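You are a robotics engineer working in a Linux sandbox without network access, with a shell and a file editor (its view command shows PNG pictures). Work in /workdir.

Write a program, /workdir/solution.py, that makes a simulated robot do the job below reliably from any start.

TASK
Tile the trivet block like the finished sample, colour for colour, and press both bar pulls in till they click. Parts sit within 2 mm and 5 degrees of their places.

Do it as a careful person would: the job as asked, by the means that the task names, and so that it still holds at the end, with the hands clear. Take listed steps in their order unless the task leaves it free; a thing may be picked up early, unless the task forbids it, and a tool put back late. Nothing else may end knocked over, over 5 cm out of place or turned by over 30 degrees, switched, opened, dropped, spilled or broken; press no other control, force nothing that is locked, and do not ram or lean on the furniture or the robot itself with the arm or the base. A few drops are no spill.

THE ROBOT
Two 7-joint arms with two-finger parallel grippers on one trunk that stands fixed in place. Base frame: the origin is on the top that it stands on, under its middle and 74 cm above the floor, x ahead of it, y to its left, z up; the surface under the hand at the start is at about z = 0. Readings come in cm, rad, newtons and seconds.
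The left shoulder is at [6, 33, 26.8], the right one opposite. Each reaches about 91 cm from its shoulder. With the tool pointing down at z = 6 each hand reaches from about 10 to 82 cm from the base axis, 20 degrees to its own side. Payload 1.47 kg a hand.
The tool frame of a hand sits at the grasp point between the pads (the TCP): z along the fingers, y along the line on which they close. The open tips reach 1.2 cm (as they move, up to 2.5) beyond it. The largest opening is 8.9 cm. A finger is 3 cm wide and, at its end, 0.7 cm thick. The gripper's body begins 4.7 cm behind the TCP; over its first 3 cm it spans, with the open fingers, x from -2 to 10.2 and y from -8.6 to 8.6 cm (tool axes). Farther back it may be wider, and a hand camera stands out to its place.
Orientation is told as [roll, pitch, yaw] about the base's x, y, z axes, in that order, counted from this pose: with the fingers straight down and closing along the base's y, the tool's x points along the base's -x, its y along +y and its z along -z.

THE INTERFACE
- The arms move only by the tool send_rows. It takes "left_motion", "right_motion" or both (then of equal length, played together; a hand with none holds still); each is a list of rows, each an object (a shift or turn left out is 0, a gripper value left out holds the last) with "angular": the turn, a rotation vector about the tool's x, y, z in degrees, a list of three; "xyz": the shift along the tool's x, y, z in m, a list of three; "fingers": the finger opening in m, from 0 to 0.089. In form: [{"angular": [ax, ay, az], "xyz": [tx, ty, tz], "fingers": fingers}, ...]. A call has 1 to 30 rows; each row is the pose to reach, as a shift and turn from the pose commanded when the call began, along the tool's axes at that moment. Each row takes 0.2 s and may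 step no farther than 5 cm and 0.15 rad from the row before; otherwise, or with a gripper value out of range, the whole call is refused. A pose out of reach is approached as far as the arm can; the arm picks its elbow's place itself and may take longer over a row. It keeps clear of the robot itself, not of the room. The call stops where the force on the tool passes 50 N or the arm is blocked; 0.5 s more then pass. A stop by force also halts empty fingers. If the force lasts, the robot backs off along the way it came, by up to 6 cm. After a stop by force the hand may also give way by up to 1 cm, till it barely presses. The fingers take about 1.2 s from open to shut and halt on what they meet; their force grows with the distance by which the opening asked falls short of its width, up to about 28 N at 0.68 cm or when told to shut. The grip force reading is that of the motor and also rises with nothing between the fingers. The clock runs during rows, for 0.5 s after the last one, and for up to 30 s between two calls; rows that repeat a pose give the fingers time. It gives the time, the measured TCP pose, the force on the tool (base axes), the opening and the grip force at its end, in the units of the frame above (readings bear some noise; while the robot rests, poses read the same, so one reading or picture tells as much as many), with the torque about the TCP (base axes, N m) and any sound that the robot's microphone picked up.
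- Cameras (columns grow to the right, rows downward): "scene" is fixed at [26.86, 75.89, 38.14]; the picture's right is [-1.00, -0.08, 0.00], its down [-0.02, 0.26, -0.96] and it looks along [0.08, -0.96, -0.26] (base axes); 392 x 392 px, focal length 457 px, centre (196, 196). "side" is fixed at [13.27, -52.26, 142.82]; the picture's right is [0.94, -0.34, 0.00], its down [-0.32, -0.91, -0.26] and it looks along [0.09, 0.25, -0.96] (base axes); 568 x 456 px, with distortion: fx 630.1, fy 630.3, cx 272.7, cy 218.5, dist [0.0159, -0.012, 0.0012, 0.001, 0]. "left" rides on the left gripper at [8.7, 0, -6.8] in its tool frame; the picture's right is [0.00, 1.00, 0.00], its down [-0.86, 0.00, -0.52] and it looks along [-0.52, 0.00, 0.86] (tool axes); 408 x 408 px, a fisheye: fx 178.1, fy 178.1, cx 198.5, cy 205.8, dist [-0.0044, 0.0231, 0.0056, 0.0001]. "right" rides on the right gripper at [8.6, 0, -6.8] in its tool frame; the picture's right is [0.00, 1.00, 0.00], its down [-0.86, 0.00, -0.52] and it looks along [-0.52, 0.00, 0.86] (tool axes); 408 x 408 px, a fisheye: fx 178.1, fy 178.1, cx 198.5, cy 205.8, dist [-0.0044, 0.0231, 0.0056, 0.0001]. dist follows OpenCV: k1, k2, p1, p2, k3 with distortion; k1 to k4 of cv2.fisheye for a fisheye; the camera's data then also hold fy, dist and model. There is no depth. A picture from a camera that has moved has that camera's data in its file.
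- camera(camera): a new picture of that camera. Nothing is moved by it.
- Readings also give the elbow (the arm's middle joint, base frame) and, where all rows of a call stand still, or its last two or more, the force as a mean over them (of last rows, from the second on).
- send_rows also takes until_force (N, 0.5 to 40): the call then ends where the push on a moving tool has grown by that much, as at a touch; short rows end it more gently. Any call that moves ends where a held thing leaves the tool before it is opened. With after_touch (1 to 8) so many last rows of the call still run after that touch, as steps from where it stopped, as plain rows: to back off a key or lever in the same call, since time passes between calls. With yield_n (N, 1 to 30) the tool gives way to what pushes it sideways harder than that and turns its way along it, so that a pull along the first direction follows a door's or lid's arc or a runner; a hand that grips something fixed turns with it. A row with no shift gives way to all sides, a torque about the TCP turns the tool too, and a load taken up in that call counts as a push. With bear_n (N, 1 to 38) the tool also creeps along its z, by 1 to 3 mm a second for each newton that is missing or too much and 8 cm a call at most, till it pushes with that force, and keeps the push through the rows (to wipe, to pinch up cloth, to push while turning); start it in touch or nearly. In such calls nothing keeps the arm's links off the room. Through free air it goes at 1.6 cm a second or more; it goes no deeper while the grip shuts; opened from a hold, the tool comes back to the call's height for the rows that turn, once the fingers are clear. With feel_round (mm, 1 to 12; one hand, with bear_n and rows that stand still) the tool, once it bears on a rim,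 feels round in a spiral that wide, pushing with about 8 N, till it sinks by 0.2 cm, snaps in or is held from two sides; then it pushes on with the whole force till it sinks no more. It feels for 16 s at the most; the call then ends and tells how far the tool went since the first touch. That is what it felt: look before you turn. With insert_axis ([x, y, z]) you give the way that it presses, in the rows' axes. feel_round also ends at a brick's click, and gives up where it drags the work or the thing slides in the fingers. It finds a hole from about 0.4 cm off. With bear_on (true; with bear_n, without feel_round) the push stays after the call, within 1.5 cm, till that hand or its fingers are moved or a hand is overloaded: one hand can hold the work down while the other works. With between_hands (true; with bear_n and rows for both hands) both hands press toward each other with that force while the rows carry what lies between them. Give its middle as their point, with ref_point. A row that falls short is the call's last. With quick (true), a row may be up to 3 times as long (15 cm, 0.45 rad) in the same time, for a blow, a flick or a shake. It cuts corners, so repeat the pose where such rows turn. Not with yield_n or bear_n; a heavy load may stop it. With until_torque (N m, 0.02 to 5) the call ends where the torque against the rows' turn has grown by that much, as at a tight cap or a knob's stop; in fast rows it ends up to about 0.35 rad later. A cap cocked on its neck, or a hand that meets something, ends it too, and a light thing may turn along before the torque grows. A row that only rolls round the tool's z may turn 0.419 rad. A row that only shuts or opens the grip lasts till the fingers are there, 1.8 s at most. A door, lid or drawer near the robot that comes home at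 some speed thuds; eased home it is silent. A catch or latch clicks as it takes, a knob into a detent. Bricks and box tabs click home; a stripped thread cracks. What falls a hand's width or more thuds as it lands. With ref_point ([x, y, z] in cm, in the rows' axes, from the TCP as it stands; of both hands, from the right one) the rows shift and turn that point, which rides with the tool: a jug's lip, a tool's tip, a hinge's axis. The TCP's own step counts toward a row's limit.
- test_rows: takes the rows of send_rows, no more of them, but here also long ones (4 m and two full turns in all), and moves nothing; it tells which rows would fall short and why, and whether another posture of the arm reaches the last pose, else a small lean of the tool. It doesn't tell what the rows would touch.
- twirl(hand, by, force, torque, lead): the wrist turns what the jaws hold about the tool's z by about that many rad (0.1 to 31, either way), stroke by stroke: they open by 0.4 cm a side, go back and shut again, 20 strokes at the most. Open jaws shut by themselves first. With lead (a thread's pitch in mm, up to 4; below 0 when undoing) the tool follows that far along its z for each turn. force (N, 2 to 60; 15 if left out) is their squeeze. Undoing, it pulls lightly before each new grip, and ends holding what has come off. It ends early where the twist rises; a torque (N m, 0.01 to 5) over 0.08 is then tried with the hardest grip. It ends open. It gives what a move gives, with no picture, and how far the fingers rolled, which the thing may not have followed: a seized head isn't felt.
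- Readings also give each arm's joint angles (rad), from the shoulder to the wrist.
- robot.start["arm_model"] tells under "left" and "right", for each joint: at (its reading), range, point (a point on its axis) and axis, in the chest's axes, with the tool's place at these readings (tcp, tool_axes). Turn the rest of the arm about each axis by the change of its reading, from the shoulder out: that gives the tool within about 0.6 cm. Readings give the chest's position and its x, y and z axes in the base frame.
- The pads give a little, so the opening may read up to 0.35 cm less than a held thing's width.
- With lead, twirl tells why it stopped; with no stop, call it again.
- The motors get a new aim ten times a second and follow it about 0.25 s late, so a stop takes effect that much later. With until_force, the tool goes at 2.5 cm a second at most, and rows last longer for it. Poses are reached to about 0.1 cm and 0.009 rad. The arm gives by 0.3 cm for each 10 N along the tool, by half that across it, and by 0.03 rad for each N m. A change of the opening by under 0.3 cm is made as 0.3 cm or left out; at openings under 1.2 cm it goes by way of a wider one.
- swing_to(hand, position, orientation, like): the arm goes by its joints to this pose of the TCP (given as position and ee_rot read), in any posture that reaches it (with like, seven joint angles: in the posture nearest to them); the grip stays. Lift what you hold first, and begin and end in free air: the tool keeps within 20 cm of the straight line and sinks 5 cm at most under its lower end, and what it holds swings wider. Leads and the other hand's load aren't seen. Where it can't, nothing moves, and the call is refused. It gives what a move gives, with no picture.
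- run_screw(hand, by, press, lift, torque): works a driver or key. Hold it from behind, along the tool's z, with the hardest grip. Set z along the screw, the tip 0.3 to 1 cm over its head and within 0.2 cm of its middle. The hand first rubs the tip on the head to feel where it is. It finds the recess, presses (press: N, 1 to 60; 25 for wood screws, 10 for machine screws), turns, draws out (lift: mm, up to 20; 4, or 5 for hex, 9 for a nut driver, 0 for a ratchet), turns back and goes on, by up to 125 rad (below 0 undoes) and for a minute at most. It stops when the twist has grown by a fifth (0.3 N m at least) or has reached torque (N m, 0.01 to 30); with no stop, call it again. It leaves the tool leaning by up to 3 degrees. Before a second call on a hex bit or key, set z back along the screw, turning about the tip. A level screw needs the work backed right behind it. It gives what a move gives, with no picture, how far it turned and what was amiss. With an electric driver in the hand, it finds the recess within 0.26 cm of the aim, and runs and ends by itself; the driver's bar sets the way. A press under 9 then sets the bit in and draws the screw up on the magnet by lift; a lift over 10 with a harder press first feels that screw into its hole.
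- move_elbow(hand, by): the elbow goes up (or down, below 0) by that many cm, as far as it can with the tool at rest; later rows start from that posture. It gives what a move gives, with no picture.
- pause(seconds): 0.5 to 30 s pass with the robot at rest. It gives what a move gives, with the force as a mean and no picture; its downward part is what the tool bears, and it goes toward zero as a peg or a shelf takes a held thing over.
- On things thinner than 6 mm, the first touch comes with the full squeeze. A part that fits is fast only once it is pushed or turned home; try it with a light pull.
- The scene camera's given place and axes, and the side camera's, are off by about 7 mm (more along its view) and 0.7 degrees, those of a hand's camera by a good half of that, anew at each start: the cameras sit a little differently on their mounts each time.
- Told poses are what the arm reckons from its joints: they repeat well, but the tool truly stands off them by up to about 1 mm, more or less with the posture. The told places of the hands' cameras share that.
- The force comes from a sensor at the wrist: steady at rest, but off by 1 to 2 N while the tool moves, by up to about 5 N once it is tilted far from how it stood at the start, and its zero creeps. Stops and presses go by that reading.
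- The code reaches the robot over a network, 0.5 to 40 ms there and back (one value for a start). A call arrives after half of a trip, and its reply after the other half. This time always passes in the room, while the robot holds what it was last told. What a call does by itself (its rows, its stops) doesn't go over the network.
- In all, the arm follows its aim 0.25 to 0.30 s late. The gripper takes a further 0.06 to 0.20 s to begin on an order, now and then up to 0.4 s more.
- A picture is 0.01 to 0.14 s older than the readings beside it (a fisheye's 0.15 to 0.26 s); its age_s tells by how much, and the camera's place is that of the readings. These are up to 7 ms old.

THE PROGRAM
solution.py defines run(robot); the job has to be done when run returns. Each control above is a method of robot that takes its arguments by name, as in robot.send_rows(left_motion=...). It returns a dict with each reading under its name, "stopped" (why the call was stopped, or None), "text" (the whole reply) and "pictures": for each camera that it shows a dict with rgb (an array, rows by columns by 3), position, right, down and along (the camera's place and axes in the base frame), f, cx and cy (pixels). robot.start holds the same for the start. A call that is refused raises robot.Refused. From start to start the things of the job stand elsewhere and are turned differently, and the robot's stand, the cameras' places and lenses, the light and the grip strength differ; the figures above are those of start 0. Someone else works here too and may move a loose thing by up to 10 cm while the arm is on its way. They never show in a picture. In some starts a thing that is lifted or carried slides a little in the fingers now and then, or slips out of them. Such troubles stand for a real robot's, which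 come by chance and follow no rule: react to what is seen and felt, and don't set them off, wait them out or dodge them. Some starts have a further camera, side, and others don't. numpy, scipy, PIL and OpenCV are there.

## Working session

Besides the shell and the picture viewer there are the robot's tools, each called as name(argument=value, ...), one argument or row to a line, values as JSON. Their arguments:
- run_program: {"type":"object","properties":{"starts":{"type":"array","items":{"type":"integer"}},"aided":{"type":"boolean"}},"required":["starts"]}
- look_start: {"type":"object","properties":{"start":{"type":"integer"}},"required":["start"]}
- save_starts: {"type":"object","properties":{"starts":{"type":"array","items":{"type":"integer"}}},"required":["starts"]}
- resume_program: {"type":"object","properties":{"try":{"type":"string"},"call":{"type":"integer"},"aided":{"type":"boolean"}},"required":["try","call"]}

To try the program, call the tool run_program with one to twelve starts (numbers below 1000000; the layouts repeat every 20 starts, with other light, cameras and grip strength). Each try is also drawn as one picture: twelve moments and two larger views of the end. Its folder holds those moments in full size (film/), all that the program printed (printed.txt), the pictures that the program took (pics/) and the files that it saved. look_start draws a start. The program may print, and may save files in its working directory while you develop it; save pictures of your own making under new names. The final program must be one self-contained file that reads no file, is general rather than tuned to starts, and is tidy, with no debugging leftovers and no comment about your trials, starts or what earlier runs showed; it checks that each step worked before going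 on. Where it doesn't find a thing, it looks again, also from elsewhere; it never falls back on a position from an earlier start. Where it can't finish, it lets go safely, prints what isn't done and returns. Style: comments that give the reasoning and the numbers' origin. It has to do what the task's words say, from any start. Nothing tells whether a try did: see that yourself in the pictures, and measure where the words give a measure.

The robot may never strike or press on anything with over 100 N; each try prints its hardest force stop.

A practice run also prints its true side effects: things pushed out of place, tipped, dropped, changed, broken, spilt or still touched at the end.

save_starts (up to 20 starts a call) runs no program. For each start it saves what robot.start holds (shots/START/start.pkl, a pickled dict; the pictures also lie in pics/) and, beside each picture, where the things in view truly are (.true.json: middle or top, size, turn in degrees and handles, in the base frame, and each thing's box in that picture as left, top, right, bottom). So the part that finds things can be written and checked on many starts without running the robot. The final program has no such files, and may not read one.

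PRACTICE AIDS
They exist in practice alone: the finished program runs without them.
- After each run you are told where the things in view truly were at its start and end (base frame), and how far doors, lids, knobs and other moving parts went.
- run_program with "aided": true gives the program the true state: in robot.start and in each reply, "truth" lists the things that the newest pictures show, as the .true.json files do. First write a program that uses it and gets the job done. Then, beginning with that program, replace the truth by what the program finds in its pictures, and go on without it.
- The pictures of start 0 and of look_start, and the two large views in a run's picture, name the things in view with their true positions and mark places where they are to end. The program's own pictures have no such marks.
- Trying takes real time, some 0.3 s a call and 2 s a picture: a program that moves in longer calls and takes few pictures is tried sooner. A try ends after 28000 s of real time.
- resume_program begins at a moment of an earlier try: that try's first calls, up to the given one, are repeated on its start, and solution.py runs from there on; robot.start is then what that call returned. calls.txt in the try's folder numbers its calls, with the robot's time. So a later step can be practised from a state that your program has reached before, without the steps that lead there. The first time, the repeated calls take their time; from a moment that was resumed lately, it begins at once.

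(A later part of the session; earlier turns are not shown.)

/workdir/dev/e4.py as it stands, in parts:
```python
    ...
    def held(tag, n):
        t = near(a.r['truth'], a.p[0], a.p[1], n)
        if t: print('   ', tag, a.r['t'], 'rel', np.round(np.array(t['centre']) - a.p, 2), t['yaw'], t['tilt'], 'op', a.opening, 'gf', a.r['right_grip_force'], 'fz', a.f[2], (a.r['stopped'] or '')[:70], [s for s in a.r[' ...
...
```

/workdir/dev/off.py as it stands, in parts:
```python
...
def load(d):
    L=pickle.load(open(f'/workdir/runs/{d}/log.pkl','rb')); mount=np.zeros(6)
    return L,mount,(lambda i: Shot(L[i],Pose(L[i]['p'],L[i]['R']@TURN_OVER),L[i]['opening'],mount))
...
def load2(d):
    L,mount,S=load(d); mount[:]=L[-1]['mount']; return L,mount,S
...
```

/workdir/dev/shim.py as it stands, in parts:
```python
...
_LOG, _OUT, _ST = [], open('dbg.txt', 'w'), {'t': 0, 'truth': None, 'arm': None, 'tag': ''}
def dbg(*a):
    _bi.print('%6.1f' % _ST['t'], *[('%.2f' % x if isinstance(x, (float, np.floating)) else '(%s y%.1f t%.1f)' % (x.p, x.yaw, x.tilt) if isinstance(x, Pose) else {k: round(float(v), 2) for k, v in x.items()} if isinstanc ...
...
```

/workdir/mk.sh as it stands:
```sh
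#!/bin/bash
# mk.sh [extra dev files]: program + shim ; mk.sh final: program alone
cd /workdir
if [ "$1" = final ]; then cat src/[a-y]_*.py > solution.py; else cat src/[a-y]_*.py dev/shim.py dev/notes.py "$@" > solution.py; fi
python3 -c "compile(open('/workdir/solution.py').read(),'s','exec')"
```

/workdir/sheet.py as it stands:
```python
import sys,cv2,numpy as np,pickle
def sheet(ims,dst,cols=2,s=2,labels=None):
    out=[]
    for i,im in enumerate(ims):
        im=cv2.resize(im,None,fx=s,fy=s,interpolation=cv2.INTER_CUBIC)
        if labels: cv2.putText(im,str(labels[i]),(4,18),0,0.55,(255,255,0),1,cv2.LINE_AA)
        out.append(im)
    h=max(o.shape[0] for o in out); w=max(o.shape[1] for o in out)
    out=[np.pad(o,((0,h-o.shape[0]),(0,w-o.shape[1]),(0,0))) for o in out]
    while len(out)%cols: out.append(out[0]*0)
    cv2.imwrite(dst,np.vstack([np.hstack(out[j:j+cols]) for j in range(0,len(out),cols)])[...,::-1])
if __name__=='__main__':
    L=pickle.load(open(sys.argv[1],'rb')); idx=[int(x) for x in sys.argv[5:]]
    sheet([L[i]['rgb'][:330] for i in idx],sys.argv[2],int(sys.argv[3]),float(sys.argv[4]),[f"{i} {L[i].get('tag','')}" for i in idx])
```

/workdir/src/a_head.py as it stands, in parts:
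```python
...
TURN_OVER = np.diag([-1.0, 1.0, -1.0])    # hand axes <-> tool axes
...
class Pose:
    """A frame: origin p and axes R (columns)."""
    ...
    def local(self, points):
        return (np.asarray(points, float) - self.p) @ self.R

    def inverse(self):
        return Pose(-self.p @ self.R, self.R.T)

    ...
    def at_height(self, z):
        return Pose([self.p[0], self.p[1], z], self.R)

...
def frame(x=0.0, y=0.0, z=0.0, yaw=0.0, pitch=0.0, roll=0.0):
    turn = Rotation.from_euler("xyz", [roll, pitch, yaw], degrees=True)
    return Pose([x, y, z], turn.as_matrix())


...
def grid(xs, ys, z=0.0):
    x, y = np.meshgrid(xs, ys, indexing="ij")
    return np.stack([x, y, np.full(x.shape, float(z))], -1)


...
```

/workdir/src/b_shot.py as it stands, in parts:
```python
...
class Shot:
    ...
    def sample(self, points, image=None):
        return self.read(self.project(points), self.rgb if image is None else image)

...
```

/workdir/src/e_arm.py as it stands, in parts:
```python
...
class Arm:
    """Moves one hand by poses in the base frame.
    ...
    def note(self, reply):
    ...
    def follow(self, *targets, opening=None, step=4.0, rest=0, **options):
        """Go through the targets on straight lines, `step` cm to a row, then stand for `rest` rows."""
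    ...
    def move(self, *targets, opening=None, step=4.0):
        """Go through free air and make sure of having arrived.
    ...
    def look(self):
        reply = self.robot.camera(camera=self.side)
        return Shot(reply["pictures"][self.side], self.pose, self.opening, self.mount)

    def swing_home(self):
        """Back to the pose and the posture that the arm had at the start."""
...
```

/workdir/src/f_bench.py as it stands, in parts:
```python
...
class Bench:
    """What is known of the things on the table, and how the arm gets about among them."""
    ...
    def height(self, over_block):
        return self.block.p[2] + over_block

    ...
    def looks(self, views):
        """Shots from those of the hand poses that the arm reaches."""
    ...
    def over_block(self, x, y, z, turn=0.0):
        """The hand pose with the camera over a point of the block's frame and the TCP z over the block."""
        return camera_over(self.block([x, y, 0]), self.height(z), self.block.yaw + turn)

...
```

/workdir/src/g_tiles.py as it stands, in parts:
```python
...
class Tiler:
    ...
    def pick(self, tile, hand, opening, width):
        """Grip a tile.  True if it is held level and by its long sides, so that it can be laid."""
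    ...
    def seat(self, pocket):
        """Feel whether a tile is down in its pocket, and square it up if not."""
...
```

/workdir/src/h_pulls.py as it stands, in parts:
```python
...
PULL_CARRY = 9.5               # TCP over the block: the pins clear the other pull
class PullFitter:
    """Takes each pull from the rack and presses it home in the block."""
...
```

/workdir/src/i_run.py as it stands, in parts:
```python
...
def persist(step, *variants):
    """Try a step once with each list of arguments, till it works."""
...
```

View /workdir/runs/014_start103/film.png

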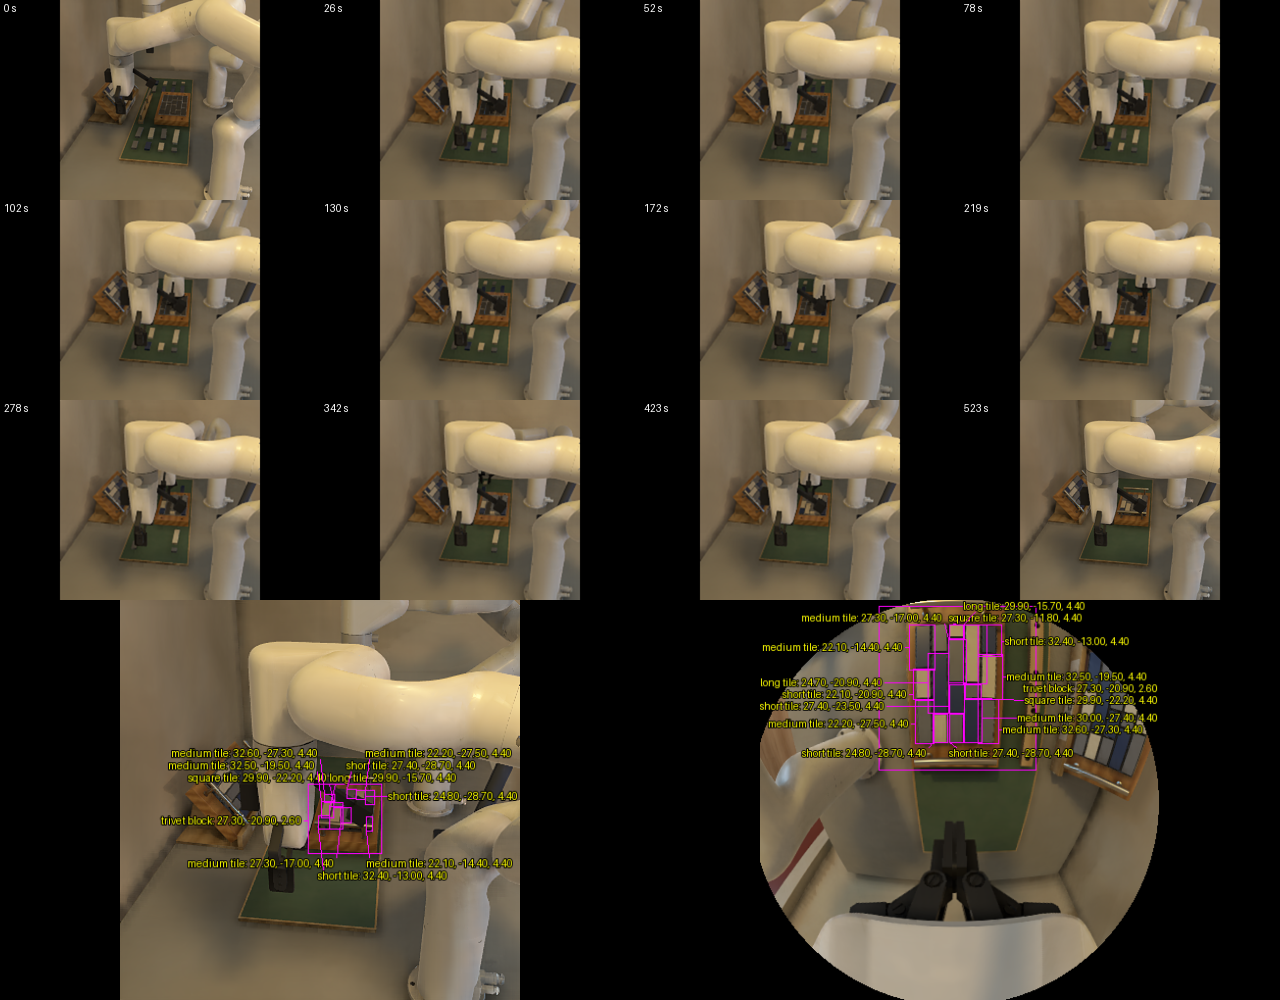

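```bash
cd /workdir && cat > dev/e7.py <<'E'
def drop_along(arm, targets, rng, lo=2):
    captured = []
    old = arm.send
    arm.send = lambda poses, opening=None, **o: captured.extend(poses)
    arm.follow(*targets, step=2.5); del arm.send
    k = int(rng.integers(lo, len(captured) - 1)); rows = []
    for i, pose in enumerate(captured[:k + 3]):
        step = arm.pose.inverse() * pose
        rows.append({"xyz": (TURN_OVER @ step.p / 100).tolist(), "angular": (TURN_OVER @ Rotation.from_matrix(step.R).as_rotvec(degrees=True)).tolist()})
        if i >= k: rows[-1]['fingers'] = 0.03
    arm.holding = None; arm.note(arm.robot.send_rows(right_motion=rows))
    dbg('drop row', k, 'of', len(captured), _ST['job'].block.inverse() * arm.pose)
def experiment(robot):
    rng = np.random.default_rng(int(np.asarray(robot.start['pictures']['right']['rgb']).sum()))
    bench = Bench(robot); left = Arm(robot, 'left'); left.follow(frame(30, 42, max(left.pose.p[2], 30)))
    arm = bench.arm
    persist(bench.calibrate, (), ()); persist(bench.find_rack, (), ())
    f = PullFitter(bench)
    for end in (-1, 1):
        f.pick(); level = bench.height(PULL_CARRY); home = f.seat(end) * f.held.inverse()
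        drop_along(arm, (arm.pose.at_height(level), home.at_height(level), frame(z=2.5) * home), rng)
        x, y = bench.block.local(arm.pose.p)[:2]
        bench.looks([bench.over_block(x + dx, y + dy, 11) for dx, dy in ((-5, 0), (2, 4), (2, -4))])
    arm.follow(arm.pose.at_height(28))
E
./mk.sh dev/e7.py
```

```text
(no output)
```

run_program(
  starts=[1,2,3,4,5,6],
  aided=true,
)

```text
start 1: the program ran to its end; ended at 71 s after 46 calls; force stops 0; side effects: none; picture: runs/015_start1/film.png
truly, at the start (base frame, cm): trivet block middle [27.5, -22.0, 2.6], turned -90.0 degrees; long tile middle [24.5, -46.0, 1.4], turned -89.0 degrees; square tile middle [24.5, -55.4, 1.4], turned -90.0 degrees; long tile middle [24.5, 2.0, 1.4], turned -92.0 degrees; square tile middle [24.5, 11.4, 1.4], turned -90.0 degrees; medium tile middle [30.0, -44.7, 1.4], turned -92.0 degrees; short tile middle [30.0, -54.1, 1.4], turned -91.0 degrees; medium tile middle [30.0, 0.7, 1.4], turned -88.0 degrees; short tile middle [30.0, 10.1, 1.4], turned -90.0 degrees; medium tile middle [35.5, -44.7, 1.4], turned -88.0 degrees; short tile middle [35.5, -54.1, 1.4], turned -92.0 degrees; medium tile middle [35.5, 0.7, 1.4], turned -89.0 degrees; short tile middle [35.5, 10.1, 1.4], turned -91.0 degrees; medium tile middle [41.0, -44.7, 1.4], turned -88.0 degrees; short tile middle [41.0, -54.1, 1.4], turned -91.0 degrees; medium tile middle [41.0, 0.7, 1.4], turned -92.0 degrees
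truly, at the end (base frame, cm): trivet block middle [27.5, -22.0, 2.6], turned -90.0 degrees; long tile middle [24.5, -46.0, 1.4], turned -89.0 degrees; square tile middle [24.5, -55.4, 1.4], turned -90.0 degrees; long tile middle [24.5, 2.0, 1.4], turned -92.0 degrees; square tile middle [24.5, 11.4, 1.4], turned -90.0 degrees; medium tile middle [30.0, -44.7, 1.4], turned -92.0 degrees; short tile middle [30.0, -54.1, 1.4], turned -91.0 degrees; medium tile middle [30.0, 0.7, 1.4], turned -88.0 degrees; short tile middle [30.0, 10.1, 1.4], turned -90.0 degrees; medium tile middle [35.5, -44.7, 1.4], turned -88.0 degrees; short tile middle [35.5, -54.1, 1.4], turned -92.0 degrees; medium tile middle [35.5, 0.7, 1.4], turned -89.0 degrees; short tile middle [35.5, 10.1, 1.4], turned -91.0 degrees; medium tile middle [41.0, -44.7, 1.4], turned -88.0 degrees; short tile middle [41.0, -54.1, 1.4], turned -91.0 degrees; medium tile middle [41.0, 0.7, 1.4], turned -92.0 degrees

start 2: the program ran to its end; ended at 75 s after 48 calls; force stops 0; side effects: none; picture: runs/015_start2/film.png
truly, at the start (base frame, cm): trivet block middle [27.0, -20.1, 2.6], turned -90.0 degrees; long tile middle [23.9, -44.1, 1.4], turned -89.0 degrees; square tile middle [23.9, -53.5, 1.4], turned -90.0 degrees; long tile middle [24.1, 3.9, 1.4], turned -92.0 degrees; square tile middle [24.2, 13.3, 1.4], turned -90.0 degrees; medium tile middle [29.4, -42.8, 1.4], turned -92.0 degrees; short tile middle [29.4, -52.2, 1.4], turned -91.0 degrees; medium tile middle [29.6, 2.6, 1.4], turned -88.0 degrees; short tile middle [29.6, 12.0, 1.4], turned -90.0 degrees; medium tile middle [34.9, -42.8, 1.4], turned -88.0 degrees; short tile middle [34.9, -52.2, 1.4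], turned -92.0 degrees; medium tile middle [35.1, 2.6, 1.4], turned -89.0 degrees; short tile middle [35.1, 12.0, 1.4], turned -91.0 degrees; medium tile middle [40.4, -42.9, 1.4], turned -88.0 degrees; short tile middle [40.4, -52.3, 1.4], turned -91.0 degrees; medium tile middle [40.6, 2.5, 1.4], turned -92.0 degrees
truly, at the end (base frame, cm): trivet block middle [27.0, -20.1, 2.6], turned -90.0 degrees; long tile middle [23.9, -44.1, 1.4], turned -89.0 degrees; square tile middle [23.9, -53.5, 1.4], turned -90.0 degrees; long tile middle [24.1, 3.9, 1.4], turned -92.0 degrees; square tile middle [24.2, 13.3, 1.4], turned -90.0 degrees; medium tile middle [29.4, -42.8, 1.4], turned -92.0 degrees; short tile middle [29.4, -52.2, 1.4], turned -91.0 degrees; medium tile middle [29.6, 2.6, 1.4], turned -88.0 degrees; short tile middle [29.6, 12.0, 1.4], turned -90.0 degrees; medium tile middle [34.9, -42.8, 1.4], turned -88.0 degrees; short tile middle [34.9, -52.2, 1.4], turned -92.0 degrees; medium tile middle [35.1, 2.6, 1.4], turned -89.0 degrees; short tile middle [35.1, 12.0, 1.4], turned -91.0 degrees; medium tile middle [40.4, -42.9, 1.4], turned -88.0 degrees; short tile middle [40.4, -52.3, 1.4], turned -91.0 degrees; medium tile middle [40.6, 2.5, 1.4], turned -92.0 degrees

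start 3: the program ran to its end; ended at 71 s after 46 calls; force stops 0; side effects: none; picture: runs/015_start3/film.png
truly, at the start (base frame, cm): trivet block middle [27.3, -20.9, 2.6], turned -90.0 degrees; long tile middle [24.5, -44.9, 1.4], turned -89.0 degrees; square tile middle [24.5, -54.3, 1.4], turned -90.0 degrees; long tile middle [24.2, 3.1, 1.4], turned -92.0 degrees; square tile middle [24.1, 12.5, 1.4], turned -90.0 degrees; medium tile middle [29.9, -43.6, 1.4], turned -92.0 degrees; short tile middle [30.0, -53.0, 1.4], turned -91.0 degrees; medium tile middle [29.7, 1.8, 1.4], turned -88.0 degrees; short tile middle [29.6, 11.2, 1.4], turned -90.0 degrees; medium tile middle [35.4, -43.5, 1.4], turned -88.0 degrees; short tile middle [35.5, -52.9, 1.4], turned -92.0 degrees; medium tile middle [35.2, 1.8, 1.4], turned -89.0 degrees; short tile middle [35.1, 11.2, 1.4], turned -91.0 degrees; medium tile middle [40.9, -43.5, 1.4], turned -88.0 degrees; short tile middle [41.0, -52.9, 1.4], turned -91.0 degrees; medium tile middle [40.7, 1.9, 1.4], turned -92.0 degrees
truly, at the end (base frame, cm): trivet block middle [27.3, -20.9, 2.6], turned -90.0 degrees; long tile middle [24.5, -44.9, 1.4], turned -89.0 degrees; square tile middle [24.5, -54.3, 1.4], turned -90.0 degrees; long tile middle [24.2, 3.1, 1.4], turned -92.0 degrees; square tile middle [24.1, 12.5, 1.4], turned -90.0 degrees; medium tile middle [29.9, -43.6, 1.4], turned -92.0 degrees; short tile middle [30.0, -53.0, 1.4], turned -91.0 degrees; medium tile middle [29.7, 1.8, 1.4], turned -88.0 degrees; short tile middle [29.6, 11.2, 1.4], turned -90.0 degrees; medium tile middle [35.4, -43.5, 1.4], turned -88.0 degrees; short tile middle [35.5, -52.9, 1.4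], turned -92.0 degrees; medium tile middle [35.2, 1.8, 1.4], turned -89.0 degrees; short tile middle [35.1, 11.2, 1.4], turned -91.0 degrees; medium tile middle [40.9, -43.5, 1.4], turned -88.0 degrees; short tile middle [41.0, -52.9, 1.4], turned -91.0 degrees; medium tile middle [40.7, 1.9, 1.4], turned -92.0 degrees

start 4: the program ran to its end; ended at 65 s after 49 calls; force stops 0; side effects: none; picture: runs/015_start4/film.png
truly, at the start (base frame, cm): trivet block middle [27.5, -22.0, 2.6], turned -90.0 degrees; long tile middle [24.5, -46.0, 1.4], turned -89.0 degrees; square tile middle [24.5, -55.4, 1.4], turned -90.0 degrees; long tile middle [24.5, 2.0, 1.4], turned -92.0 degrees; square tile middle [24.5, 11.4, 1.4], turned -90.0 degrees; medium tile middle [30.0, -44.7, 1.4], turned -92.0 degrees; short tile middle [30.0, -54.1, 1.4], turned -91.0 degrees; medium tile middle [30.0, 0.7, 1.4], turned -88.0 degrees; short tile middle [30.0, 10.1, 1.4], turned -90.0 degrees; medium tile middle [35.5, -44.7, 1.4], turned -88.0 degrees; short tile middle [35.5, -54.1, 1.4], turned -92.0 degrees; medium tile middle [35.5, 0.7, 1.4], turned -89.0 degrees; short tile middle [35.5, 10.1, 1.4], turned -91.0 degrees; medium tile middle [41.0, -44.7, 1.4], turned -88.0 degrees; short tile middle [41.0, -54.1, 1.4], turned -91.0 degrees; medium tile middle [41.0, 0.7, 1.4], turned -92.0 degrees
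truly, at the end (base frame, cm): trivet block middle [27.5, -22.0, 2.6], turned -90.0 degrees; long tile middle [24.5, -46.0, 1.4], turned -89.0 degrees; square tile middle [24.5, -55.4, 1.4], turned -90.0 degrees; long tile middle [24.5, 2.0, 1.4], turned -92.0 degrees; square tile middle [24.5, 11.4, 1.4], turned -90.0 degrees; medium tile middle [30.0, -44.7, 1.4], turned -92.0 degrees; short tile middle [30.0, -54.1, 1.4], turned -91.0 degrees; medium tile middle [30.0, 0.7, 1.4], turned -88.0 degrees; short tile middle [30.0, 10.1, 1.4], turned -90.0 degrees; medium tile middle [35.5, -44.7, 1.4], turned -88.0 degrees; short tile middle [35.5, -54.1, 1.4], turned -92.0 degrees; medium tile middle [35.5, 0.7, 1.4], turned -89.0 degrees; short tile middle [35.5, 10.1, 1.4], turned -91.0 degrees; medium tile middle [41.0, -44.7, 1.4], turned -88.0 degrees; short tile middle [41.0, -54.1, 1.4], turned -91.0 degrees; medium tile middle [41.0, 0.7, 1.4], turned -92.0 degrees

start 5: the program ran to its end; ended at 74 s after 45 calls; force stops 0; side effects: none; picture: runs/015_start5/film.png
truly, at the start (base frame, cm): trivet block middle [27.5, -22.0, 2.6], turned -90.0 degrees; long tile middle [24.5, -46.0, 1.4], turned -89.0 degrees; square tile middle [24.5, -55.4, 1.4], turned -90.0 degrees; long tile middle [24.5, 2.0, 1.4], turned -92.0 degrees; square tile middle [24.5, 11.4, 1.4], turned -90.0 degrees; medium tile middle [30.0, -44.7, 1.4], turned -92.0 degrees; short tile middle [30.0, -54.1, 1.4], turned -91.0 degrees; medium tile middle [30.0, 0.7, 1.4], turned -88.0 degrees; short tile middle [30.0, 10.1, 1.4], turned -90.0 degrees; medium tile middle [35.5, -44.7, 1.4], turned -88.0 degrees; short tile middle [35.5, -54.1, 1.4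], turned -92.0 degrees; medium tile middle [35.5, 0.7, 1.4], turned -89.0 degrees; short tile middle [35.5, 10.1, 1.4], turned -91.0 degrees; medium tile middle [41.0, -44.7, 1.4], turned -88.0 degrees; short tile middle [41.0, -54.1, 1.4], turned -91.0 degrees; medium tile middle [41.0, 0.7, 1.4], turned -92.0 degrees
truly, at the end (base frame, cm): trivet block middle [27.5, -22.0, 2.6], turned -90.0 degrees; long tile middle [24.5, -46.0, 1.4], turned -89.0 degrees; square tile middle [24.5, -55.4, 1.4], turned -90.0 degrees; long tile middle [24.5, 2.0, 1.4], turned -92.0 degrees; square tile middle [24.5, 11.4, 1.4], turned -90.0 degrees; medium tile middle [30.0, -44.7, 1.4], turned -92.0 degrees; short tile middle [30.0, -54.1, 1.4], turned -91.0 degrees; medium tile middle [30.0, 0.7, 1.4], turned -88.0 degrees; short tile middle [30.0, 10.1, 1.4], turned -90.0 degrees; medium tile middle [35.5, -44.7, 1.4], turned -88.0 degrees; short tile middle [35.5, -54.1, 1.4], turned -92.0 degrees; medium tile middle [35.5, 0.7, 1.4], turned -89.0 degrees; short tile middle [35.5, 10.1, 1.4], turned -91.0 degrees; medium tile middle [41.0, -44.7, 1.4], turned -88.0 degrees; short tile middle [41.0, -54.1, 1.4], turned -91.0 degrees; medium tile middle [41.0, 0.7, 1.4], turned -92.0 degrees

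start 6: the program ran to its end; ended at 67 s after 48 calls; force stops 0; side effects: none; picture: runs/015_start6/film.png
truly, at the start (base frame, cm): trivet block middle [27.5, -22.0, 2.6], turned -90.0 degrees; long tile middle [24.5, -46.0, 1.4], turned -89.0 degrees; square tile middle [24.5, -55.4, 1.4], turned -90.0 degrees; long tile middle [24.5, 2.0, 1.4], turned -92.0 degrees; square tile middle [24.5, 11.4, 1.4], turned -90.0 degrees; medium tile middle [30.0, -44.7, 1.4], turned -92.0 degrees; short tile middle [30.0, -54.1, 1.4], turned -91.0 degrees; medium tile middle [30.0, 0.7, 1.4], turned -88.0 degrees; short tile middle [30.0, 10.1, 1.4], turned -90.0 degrees; medium tile middle [35.5, -44.7, 1.4], turned -88.0 degrees; short tile middle [35.5, -54.1, 1.4], turned -92.0 degrees; medium tile middle [35.5, 0.7, 1.4], turned -89.0 degrees; short tile middle [35.5, 10.1, 1.4], turned -91.0 degrees; medium tile middle [41.0, -44.7, 1.4], turned -88.0 degrees; short tile middle [41.0, -54.1, 1.4], turned -91.0 degrees; medium tile middle [41.0, 0.7, 1.4], turned -92.0 degrees
truly, at the end (base frame, cm): trivet block middle [27.5, -22.0, 2.6], turned -90.0 degrees; long tile middle [24.5, -46.0, 1.4], turned -89.0 degrees; square tile middle [24.5, -55.4, 1.4], turned -90.0 degrees; long tile middle [24.5, 2.0, 1.4], turned -92.0 degrees; square tile middle [24.5, 11.4, 1.4], turned -90.0 degrees; medium tile middle [30.0, -44.7, 1.4], turned -92.0 degrees; short tile middle [30.0, -54.1, 1.4], turned -91.0 degrees; medium tile middle [30.0, 0.7, 1.4], turned -88.0 degrees; short tile middle [30.0, 10.1, 1.4], turned -90.0 degrees; medium tile middle [35.5, -44.7, 1.4], turned -88.0 degrees; short tile middle [35.5, -54.1, 1.4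], turned -92.0 degrees; medium tile middle [35.5, 0.7, 1.4], turned -89.0 degrees; short tile middle [35.5, 10.1, 1.4], turned -91.0 degrees; medium tile middle [41.0, -44.7, 1.4], turned -88.0 degrees; short tile middle [41.0, -54.1, 1.4], turned -91.0 degrees; medium tile middle [41.0, 0.7, 1.4], turned -92.0 degrees
```

```bash
cd /workdir && grep -h 'drop row' runs/015_*/dbg.txt; python3 - <<'E'
import pickle,sys
from sheet import sheet
ims=[];lab=[]
for s in range(1,7):
    L=pickle.load(open(f'runs/015_start{s}/log.pkl','rb'))
    for i in (len(L)-7,len(L)-3):
        ims.append(L[i]['rgb'][20:280,50:360]); lab.append(f'{s}/{i}')
sheet(ims,'v/a.png',4,1.3,lab)
E
```

```text
  46.9 drop row 7 of 17 ([-10.85   6.63   9.44] y48.9 t0.3)
  64.0 drop row 5 of 17 ([10.22  8.97  9.56] y34.8 t0.3)
  50.3 drop row 14 of 17 ([-12.93   0.04   7.17] y90.0 t0.1)
  68.3 drop row 6 of 17 ([10.49  7.76  9.55] y41.9 t0.1)
  46.5 drop row 4 of 17 ([-9.8  10.06  9.54] y28.0 t0.3)
  62.8 drop row 8 of 17 ([11.2   5.61  9.52] y55.7 t0.1)
  42.3 drop row 2 of 17 ([-9.29 12.26  9.52] y13.8 t0.1)
  59.0 drop row 5 of 17 ([10.22  8.91  9.51] y35.3 t0.4)
  48.7 drop row 9 of 17 ([-11.64   4.46   9.51] y62.7 t0.3)
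  66.4 drop row 12 of 17 ([12.57  1.17  9.52] y83.1 t0.2)
  44.4 drop row 5 of 17 ([-10.24   8.88   9.55] y35.2 t0.3)
  60.8 drop row 2 of 17 ([ 9.27 12.32  9.52] y14.3 t0.3)
```

View /workdir/v/a.png

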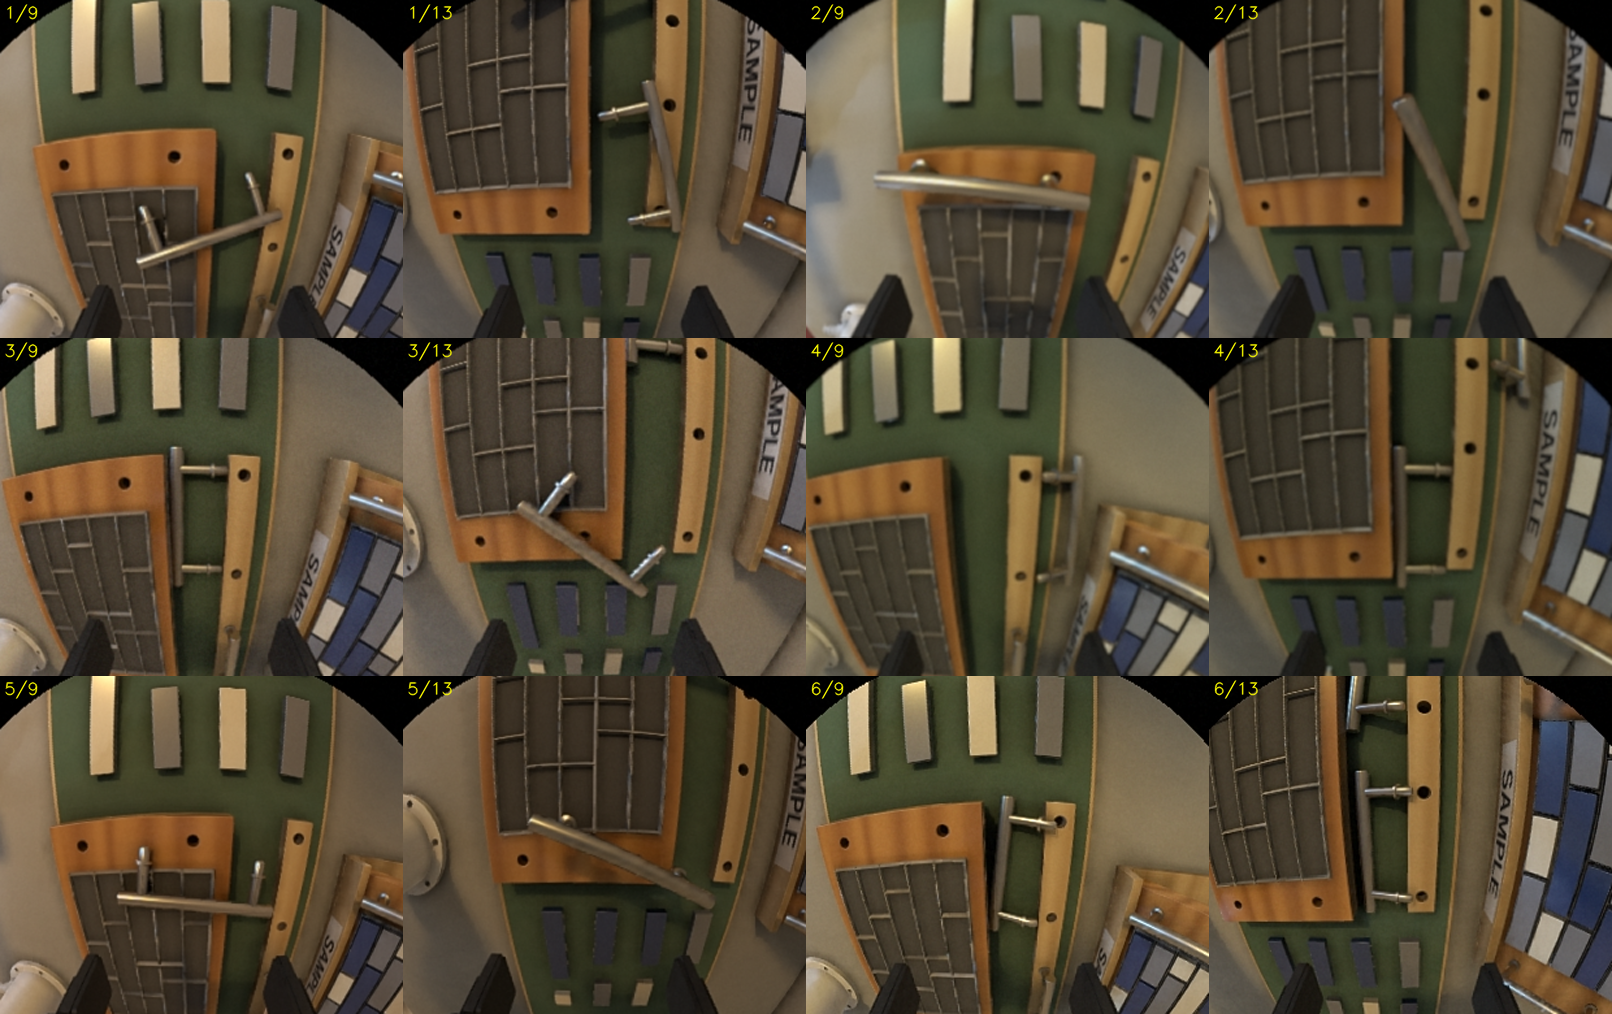

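```bash
cd /workdir && cat > dev/e8.py <<'E'
def rows_to(arm, poses):
    rows = []
    for pose in poses:
        step = arm.pose.inverse() * pose
        rows.append({"xyz": (TURN_OVER @ step.p / 100).tolist(), "angular": (TURN_OVER @ Rotation.from_matrix(step.R).as_rotvec(degrees=True)).tolist()})
    return rows
def experiment(robot):
    bench = Bench(robot); left = Arm(robot, 'left'); left.follow(frame(20, 55, max(left.pose.p[2], 30)))
    arm = bench.arm
    for yaw, roll in ((0, 85), (-180, -85)):
        arm.swing_home()
        arm.move(frame(33, -45, 20, yaw), opening=1.2)
        way = [frame(33, -45, 20, yaw, 0, roll), frame(27.5, -36.4, 14, yaw, 0, roll), frame(27.5, -36.9, 9.5, yaw, 0, roll), frame(27.5, -36.9, 7.8, yaw, 0, roll)]
        dbg(robot.test_rows(right_motion=rows_to(arm, way))['text'])
        for w in way:
            arm.follow(w, rest=2, until_force=8) if w.p[2] < 12 else arm.follow(w, rest=2)
            r = robot.pause(seconds=0.5)
            dbg(yaw, arm.pose, arm.elbow, r['right_joint angles'], r['right_force'], arm.stopped)
            if arm.stopped: break
        arm.look()
        for c in robot.start['pictures']:
            if c != 'right': cv2.imwrite(f'{c}{yaw}.png', np.asarray(robot.camera(camera=c)['pictures'][c]['rgb'])[..., ::-1])
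        arm.follow(frame(z=12) * arm.pose, frame(33, -45, 22, yaw))
E
./mk.sh dev/e8.py
```

```text
(no output)
```

run_program(
  starts=[0],
  aided=true,
)

```text
start 0: the program ran to its end; ended at 49 s after 31 calls; force stops 0; side effects: none; picture: runs/016_start0/film.png
truly, at the start (base frame, cm): trivet block middle [27.5, -22.0, 2.6], turned -90.0 degrees; long tile middle [24.5, -46.0, 1.4], turned -89.0 degrees; square tile middle [24.5, -55.4, 1.4], turned -90.0 degrees; long tile middle [24.5, 2.0, 1.4], turned -92.0 degrees; square tile middle [24.5, 11.4, 1.4], turned -90.0 degrees; medium tile middle [30.0, -44.7, 1.4], turned -92.0 degrees; short tile middle [30.0, -54.1, 1.4], turned -91.0 degrees; medium tile middle [30.0, 0.7, 1.4], turned -88.0 degrees; short tile middle [30.0, 10.1, 1.4], turned -90.0 degrees; medium tile middle [35.5, -44.7, 1.4], turned -88.0 degrees; short tile middle [35.5, -54.1, 1.4], turned -92.0 degrees; medium tile middle [35.5, 0.7, 1.4], turned -89.0 degrees; short tile middle [35.5, 10.1, 1.4], turned -91.0 degrees; medium tile middle [41.0, -44.7, 1.4], turned -88.0 degrees; short tile middle [41.0, -54.1, 1.4], turned -91.0 degrees; medium tile middle [41.0, 0.7, 1.4], turned -92.0 degrees
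truly, at the end (base frame, cm): trivet block middle [27.5, -22.0, 2.6], turned -90.0 degrees; long tile middle [24.5, -46.0, 1.4], turned -89.0 degrees; square tile middle [24.5, -55.4, 1.4], turned -90.0 degrees; long tile middle [24.5, 2.0, 1.4], turned -92.0 degrees; square tile middle [24.5, 11.4, 1.4], turned -90.0 degrees; medium tile middle [30.0, -44.7, 1.4], turned -92.0 degrees; short tile middle [30.0, -54.1, 1.4], turned -91.0 degrees; medium tile middle [30.0, 0.7, 1.4], turned -88.0 degrees; short tile middle [30.0, 10.1, 1.4], turned -90.0 degrees; medium tile middle [35.5, -44.7, 1.4], turned -88.0 degrees; short tile middle [35.5, -54.1, 1.4], turned -92.0 degrees; medium tile middle [35.5, 0.7, 1.4], turned -89.0 degrees; short tile middle [35.5, 10.1, 1.4], turned -91.0 degrees; medium tile middle [41.0, -44.7, 1.4], turned -88.0 degrees; short tile middle [41.0, -54.1, 1.4], turned -91.0 degrees; medium tile middle [41.0, 0.7, 1.4], turned -92.0 degrees
```

```bash
cd /workdir && cut -c1-260 runs/016_start0/dbg.txt; python3 - <<'E'
import pickle,cv2
from sheet import sheet
L=pickle.load(open('runs/016_start0/log.pkl','rb'))
ims=[]
for k,y in enumerate((0,-180)):
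    ims+= [L[k]['rgb'], cv2.imread(f'runs/016_start0/scene{y}.png')[...,::-1].copy(), cv2.imread(f'runs/016_start0/side{y}.png')[...,::-1][:410].copy()]
sheet(ims,'v/a.png',3,1)
E
```

```text
   3.8    MEND ([ 43.03 -17.07  29.05] y0.0 t0.0) [8.8, -42.5, 54.89]
   4.5    MENDED ([ 43.04 -17.06  29.05] y0.0 t0.0) [8.51, -42.19, 55.0]
   7.1 right hand would fall short: row 4 (row 4: joint 2, 7 at its end (1 is at the shoulder); short by 1.1 cm and 0.017 rad; another posture of the arm reaches the last pose)
  11.8 0 ([ 33.06 -44.99  20.01] y0.1 t84.5) [-7.41, -58.2, 18.3] [0.895, -1.862, -1.585, 2.145, -0.332, 1.703, -3.004] [-1.0, -0.8, -0.3] None
  14.3 0 ([ 27.49 -36.3   14.01] y0.1 t85.2) [-13.99, -51.99, 15.7] [0.579, -1.908, -1.868, 2.475, -0.515, 1.635, -3.063] [-0.6, -0.6, -0.4] None
  17.1    STOPPED stopped in row 2 (right hand): the arm was blocked (forearm on something outside); the commanded pose is now the measured one
  18.2 0 ([ 27.36 -36.78  12.4 ] y0.2 t84.0) [-13.71, -51.18, 13.91] [0.559, -1.972, -1.888, 2.445, -0.585, 1.686, -3.035] [-0.6, -0.8, -0.1] stopped in row 2 (right hand): the arm was blocked (forearm on something outside); the commanded pose is now the measu
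  22.1    MEND ([ 32.96 -45.05  22.01] y0.0 t0.1) [-6.4, -57.81, 37.7]
  24.6    MENDED ([ 42.99 -17.22  29.05] y0.0 t0.0) [8.4, -42.21, 54.99]
  31.6 every row is in reach
  36.2 -180 ([ 33.03 -44.92  19.95] y180.0 t85.1) [-0.81, -56.4, 43.91] [1.087, -0.881, -1.953, 2.15, 0.291, 1.684, -0.646] [-0.8, -0.9, -0.2] None
  38.8 -180 ([ 27.48 -36.38  13.97] y-180.0 t84.7) [-3.2, -54.51, 45.2] [0.96, -0.824, -1.983, 2.512, 0.22, 1.461, -0.801] [-0.8, -0.8, -0.1] None
  42.6 -180 ([ 27.53 -36.9    9.5 ] y179.9 t85.3) [-2.2, -57.3, 41.91] [1.072, -0.934, -2.142, 2.454, 0.129, 1.398, -0.82] [-0.6, -0.8, 0.0] None
  45.3 -180 ([ 27.54 -36.89   7.87] y-180.0 t84.8) [-1.9, -57.99, 40.91] [1.101, -0.969, -2.182, 2.44, 0.096, 1.367, -0.836] [-0.9, -0.7, -0.1] None
  49.2 END calls 31 pics 2 cpu 0.13
```

View /workdir/v/a.png

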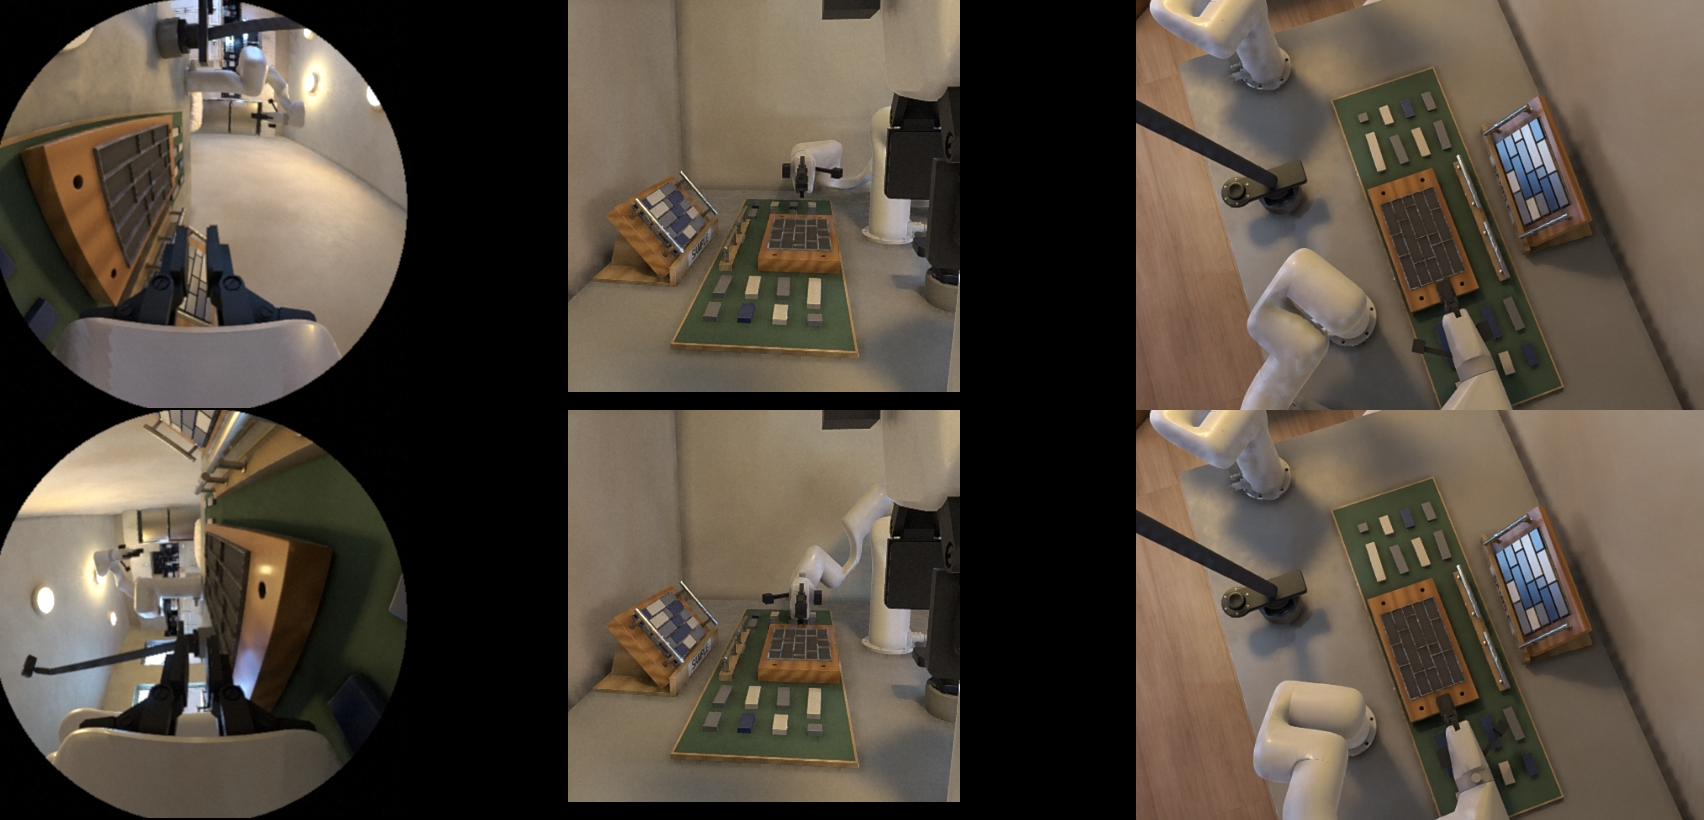

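```bash
cd /workdir && cat > dev/o20.py <<'E'
from off import *
ims=[]
for d,i,c,z in (('015_start3',-3,(12,8),3.7+0.6),('015_start1',-3,(8,12),2.4),('015_start5',-7,(-10,7),3.7+.9)):
    L,m,S=load2(d); b=Pose(*L[-1]['block']); s=S(len(L)+i)
    st=np.arange(-9,9,0.03); top,_=s.sample(b(grid(st,st)+[c[0],c[1],z-b.p[2]+0.0]))
    im=np.clip(top*1.3,0,255).astype(np.uint8).copy()
    for k in range(0,600,33): im[k,:6]=255; im[:6,k]=255
    ims.append(im)
sheet(ims,'/workdir/v/a.png',3,1)
E
cd dev && python3 o20.py
```

```text
(no output)
```

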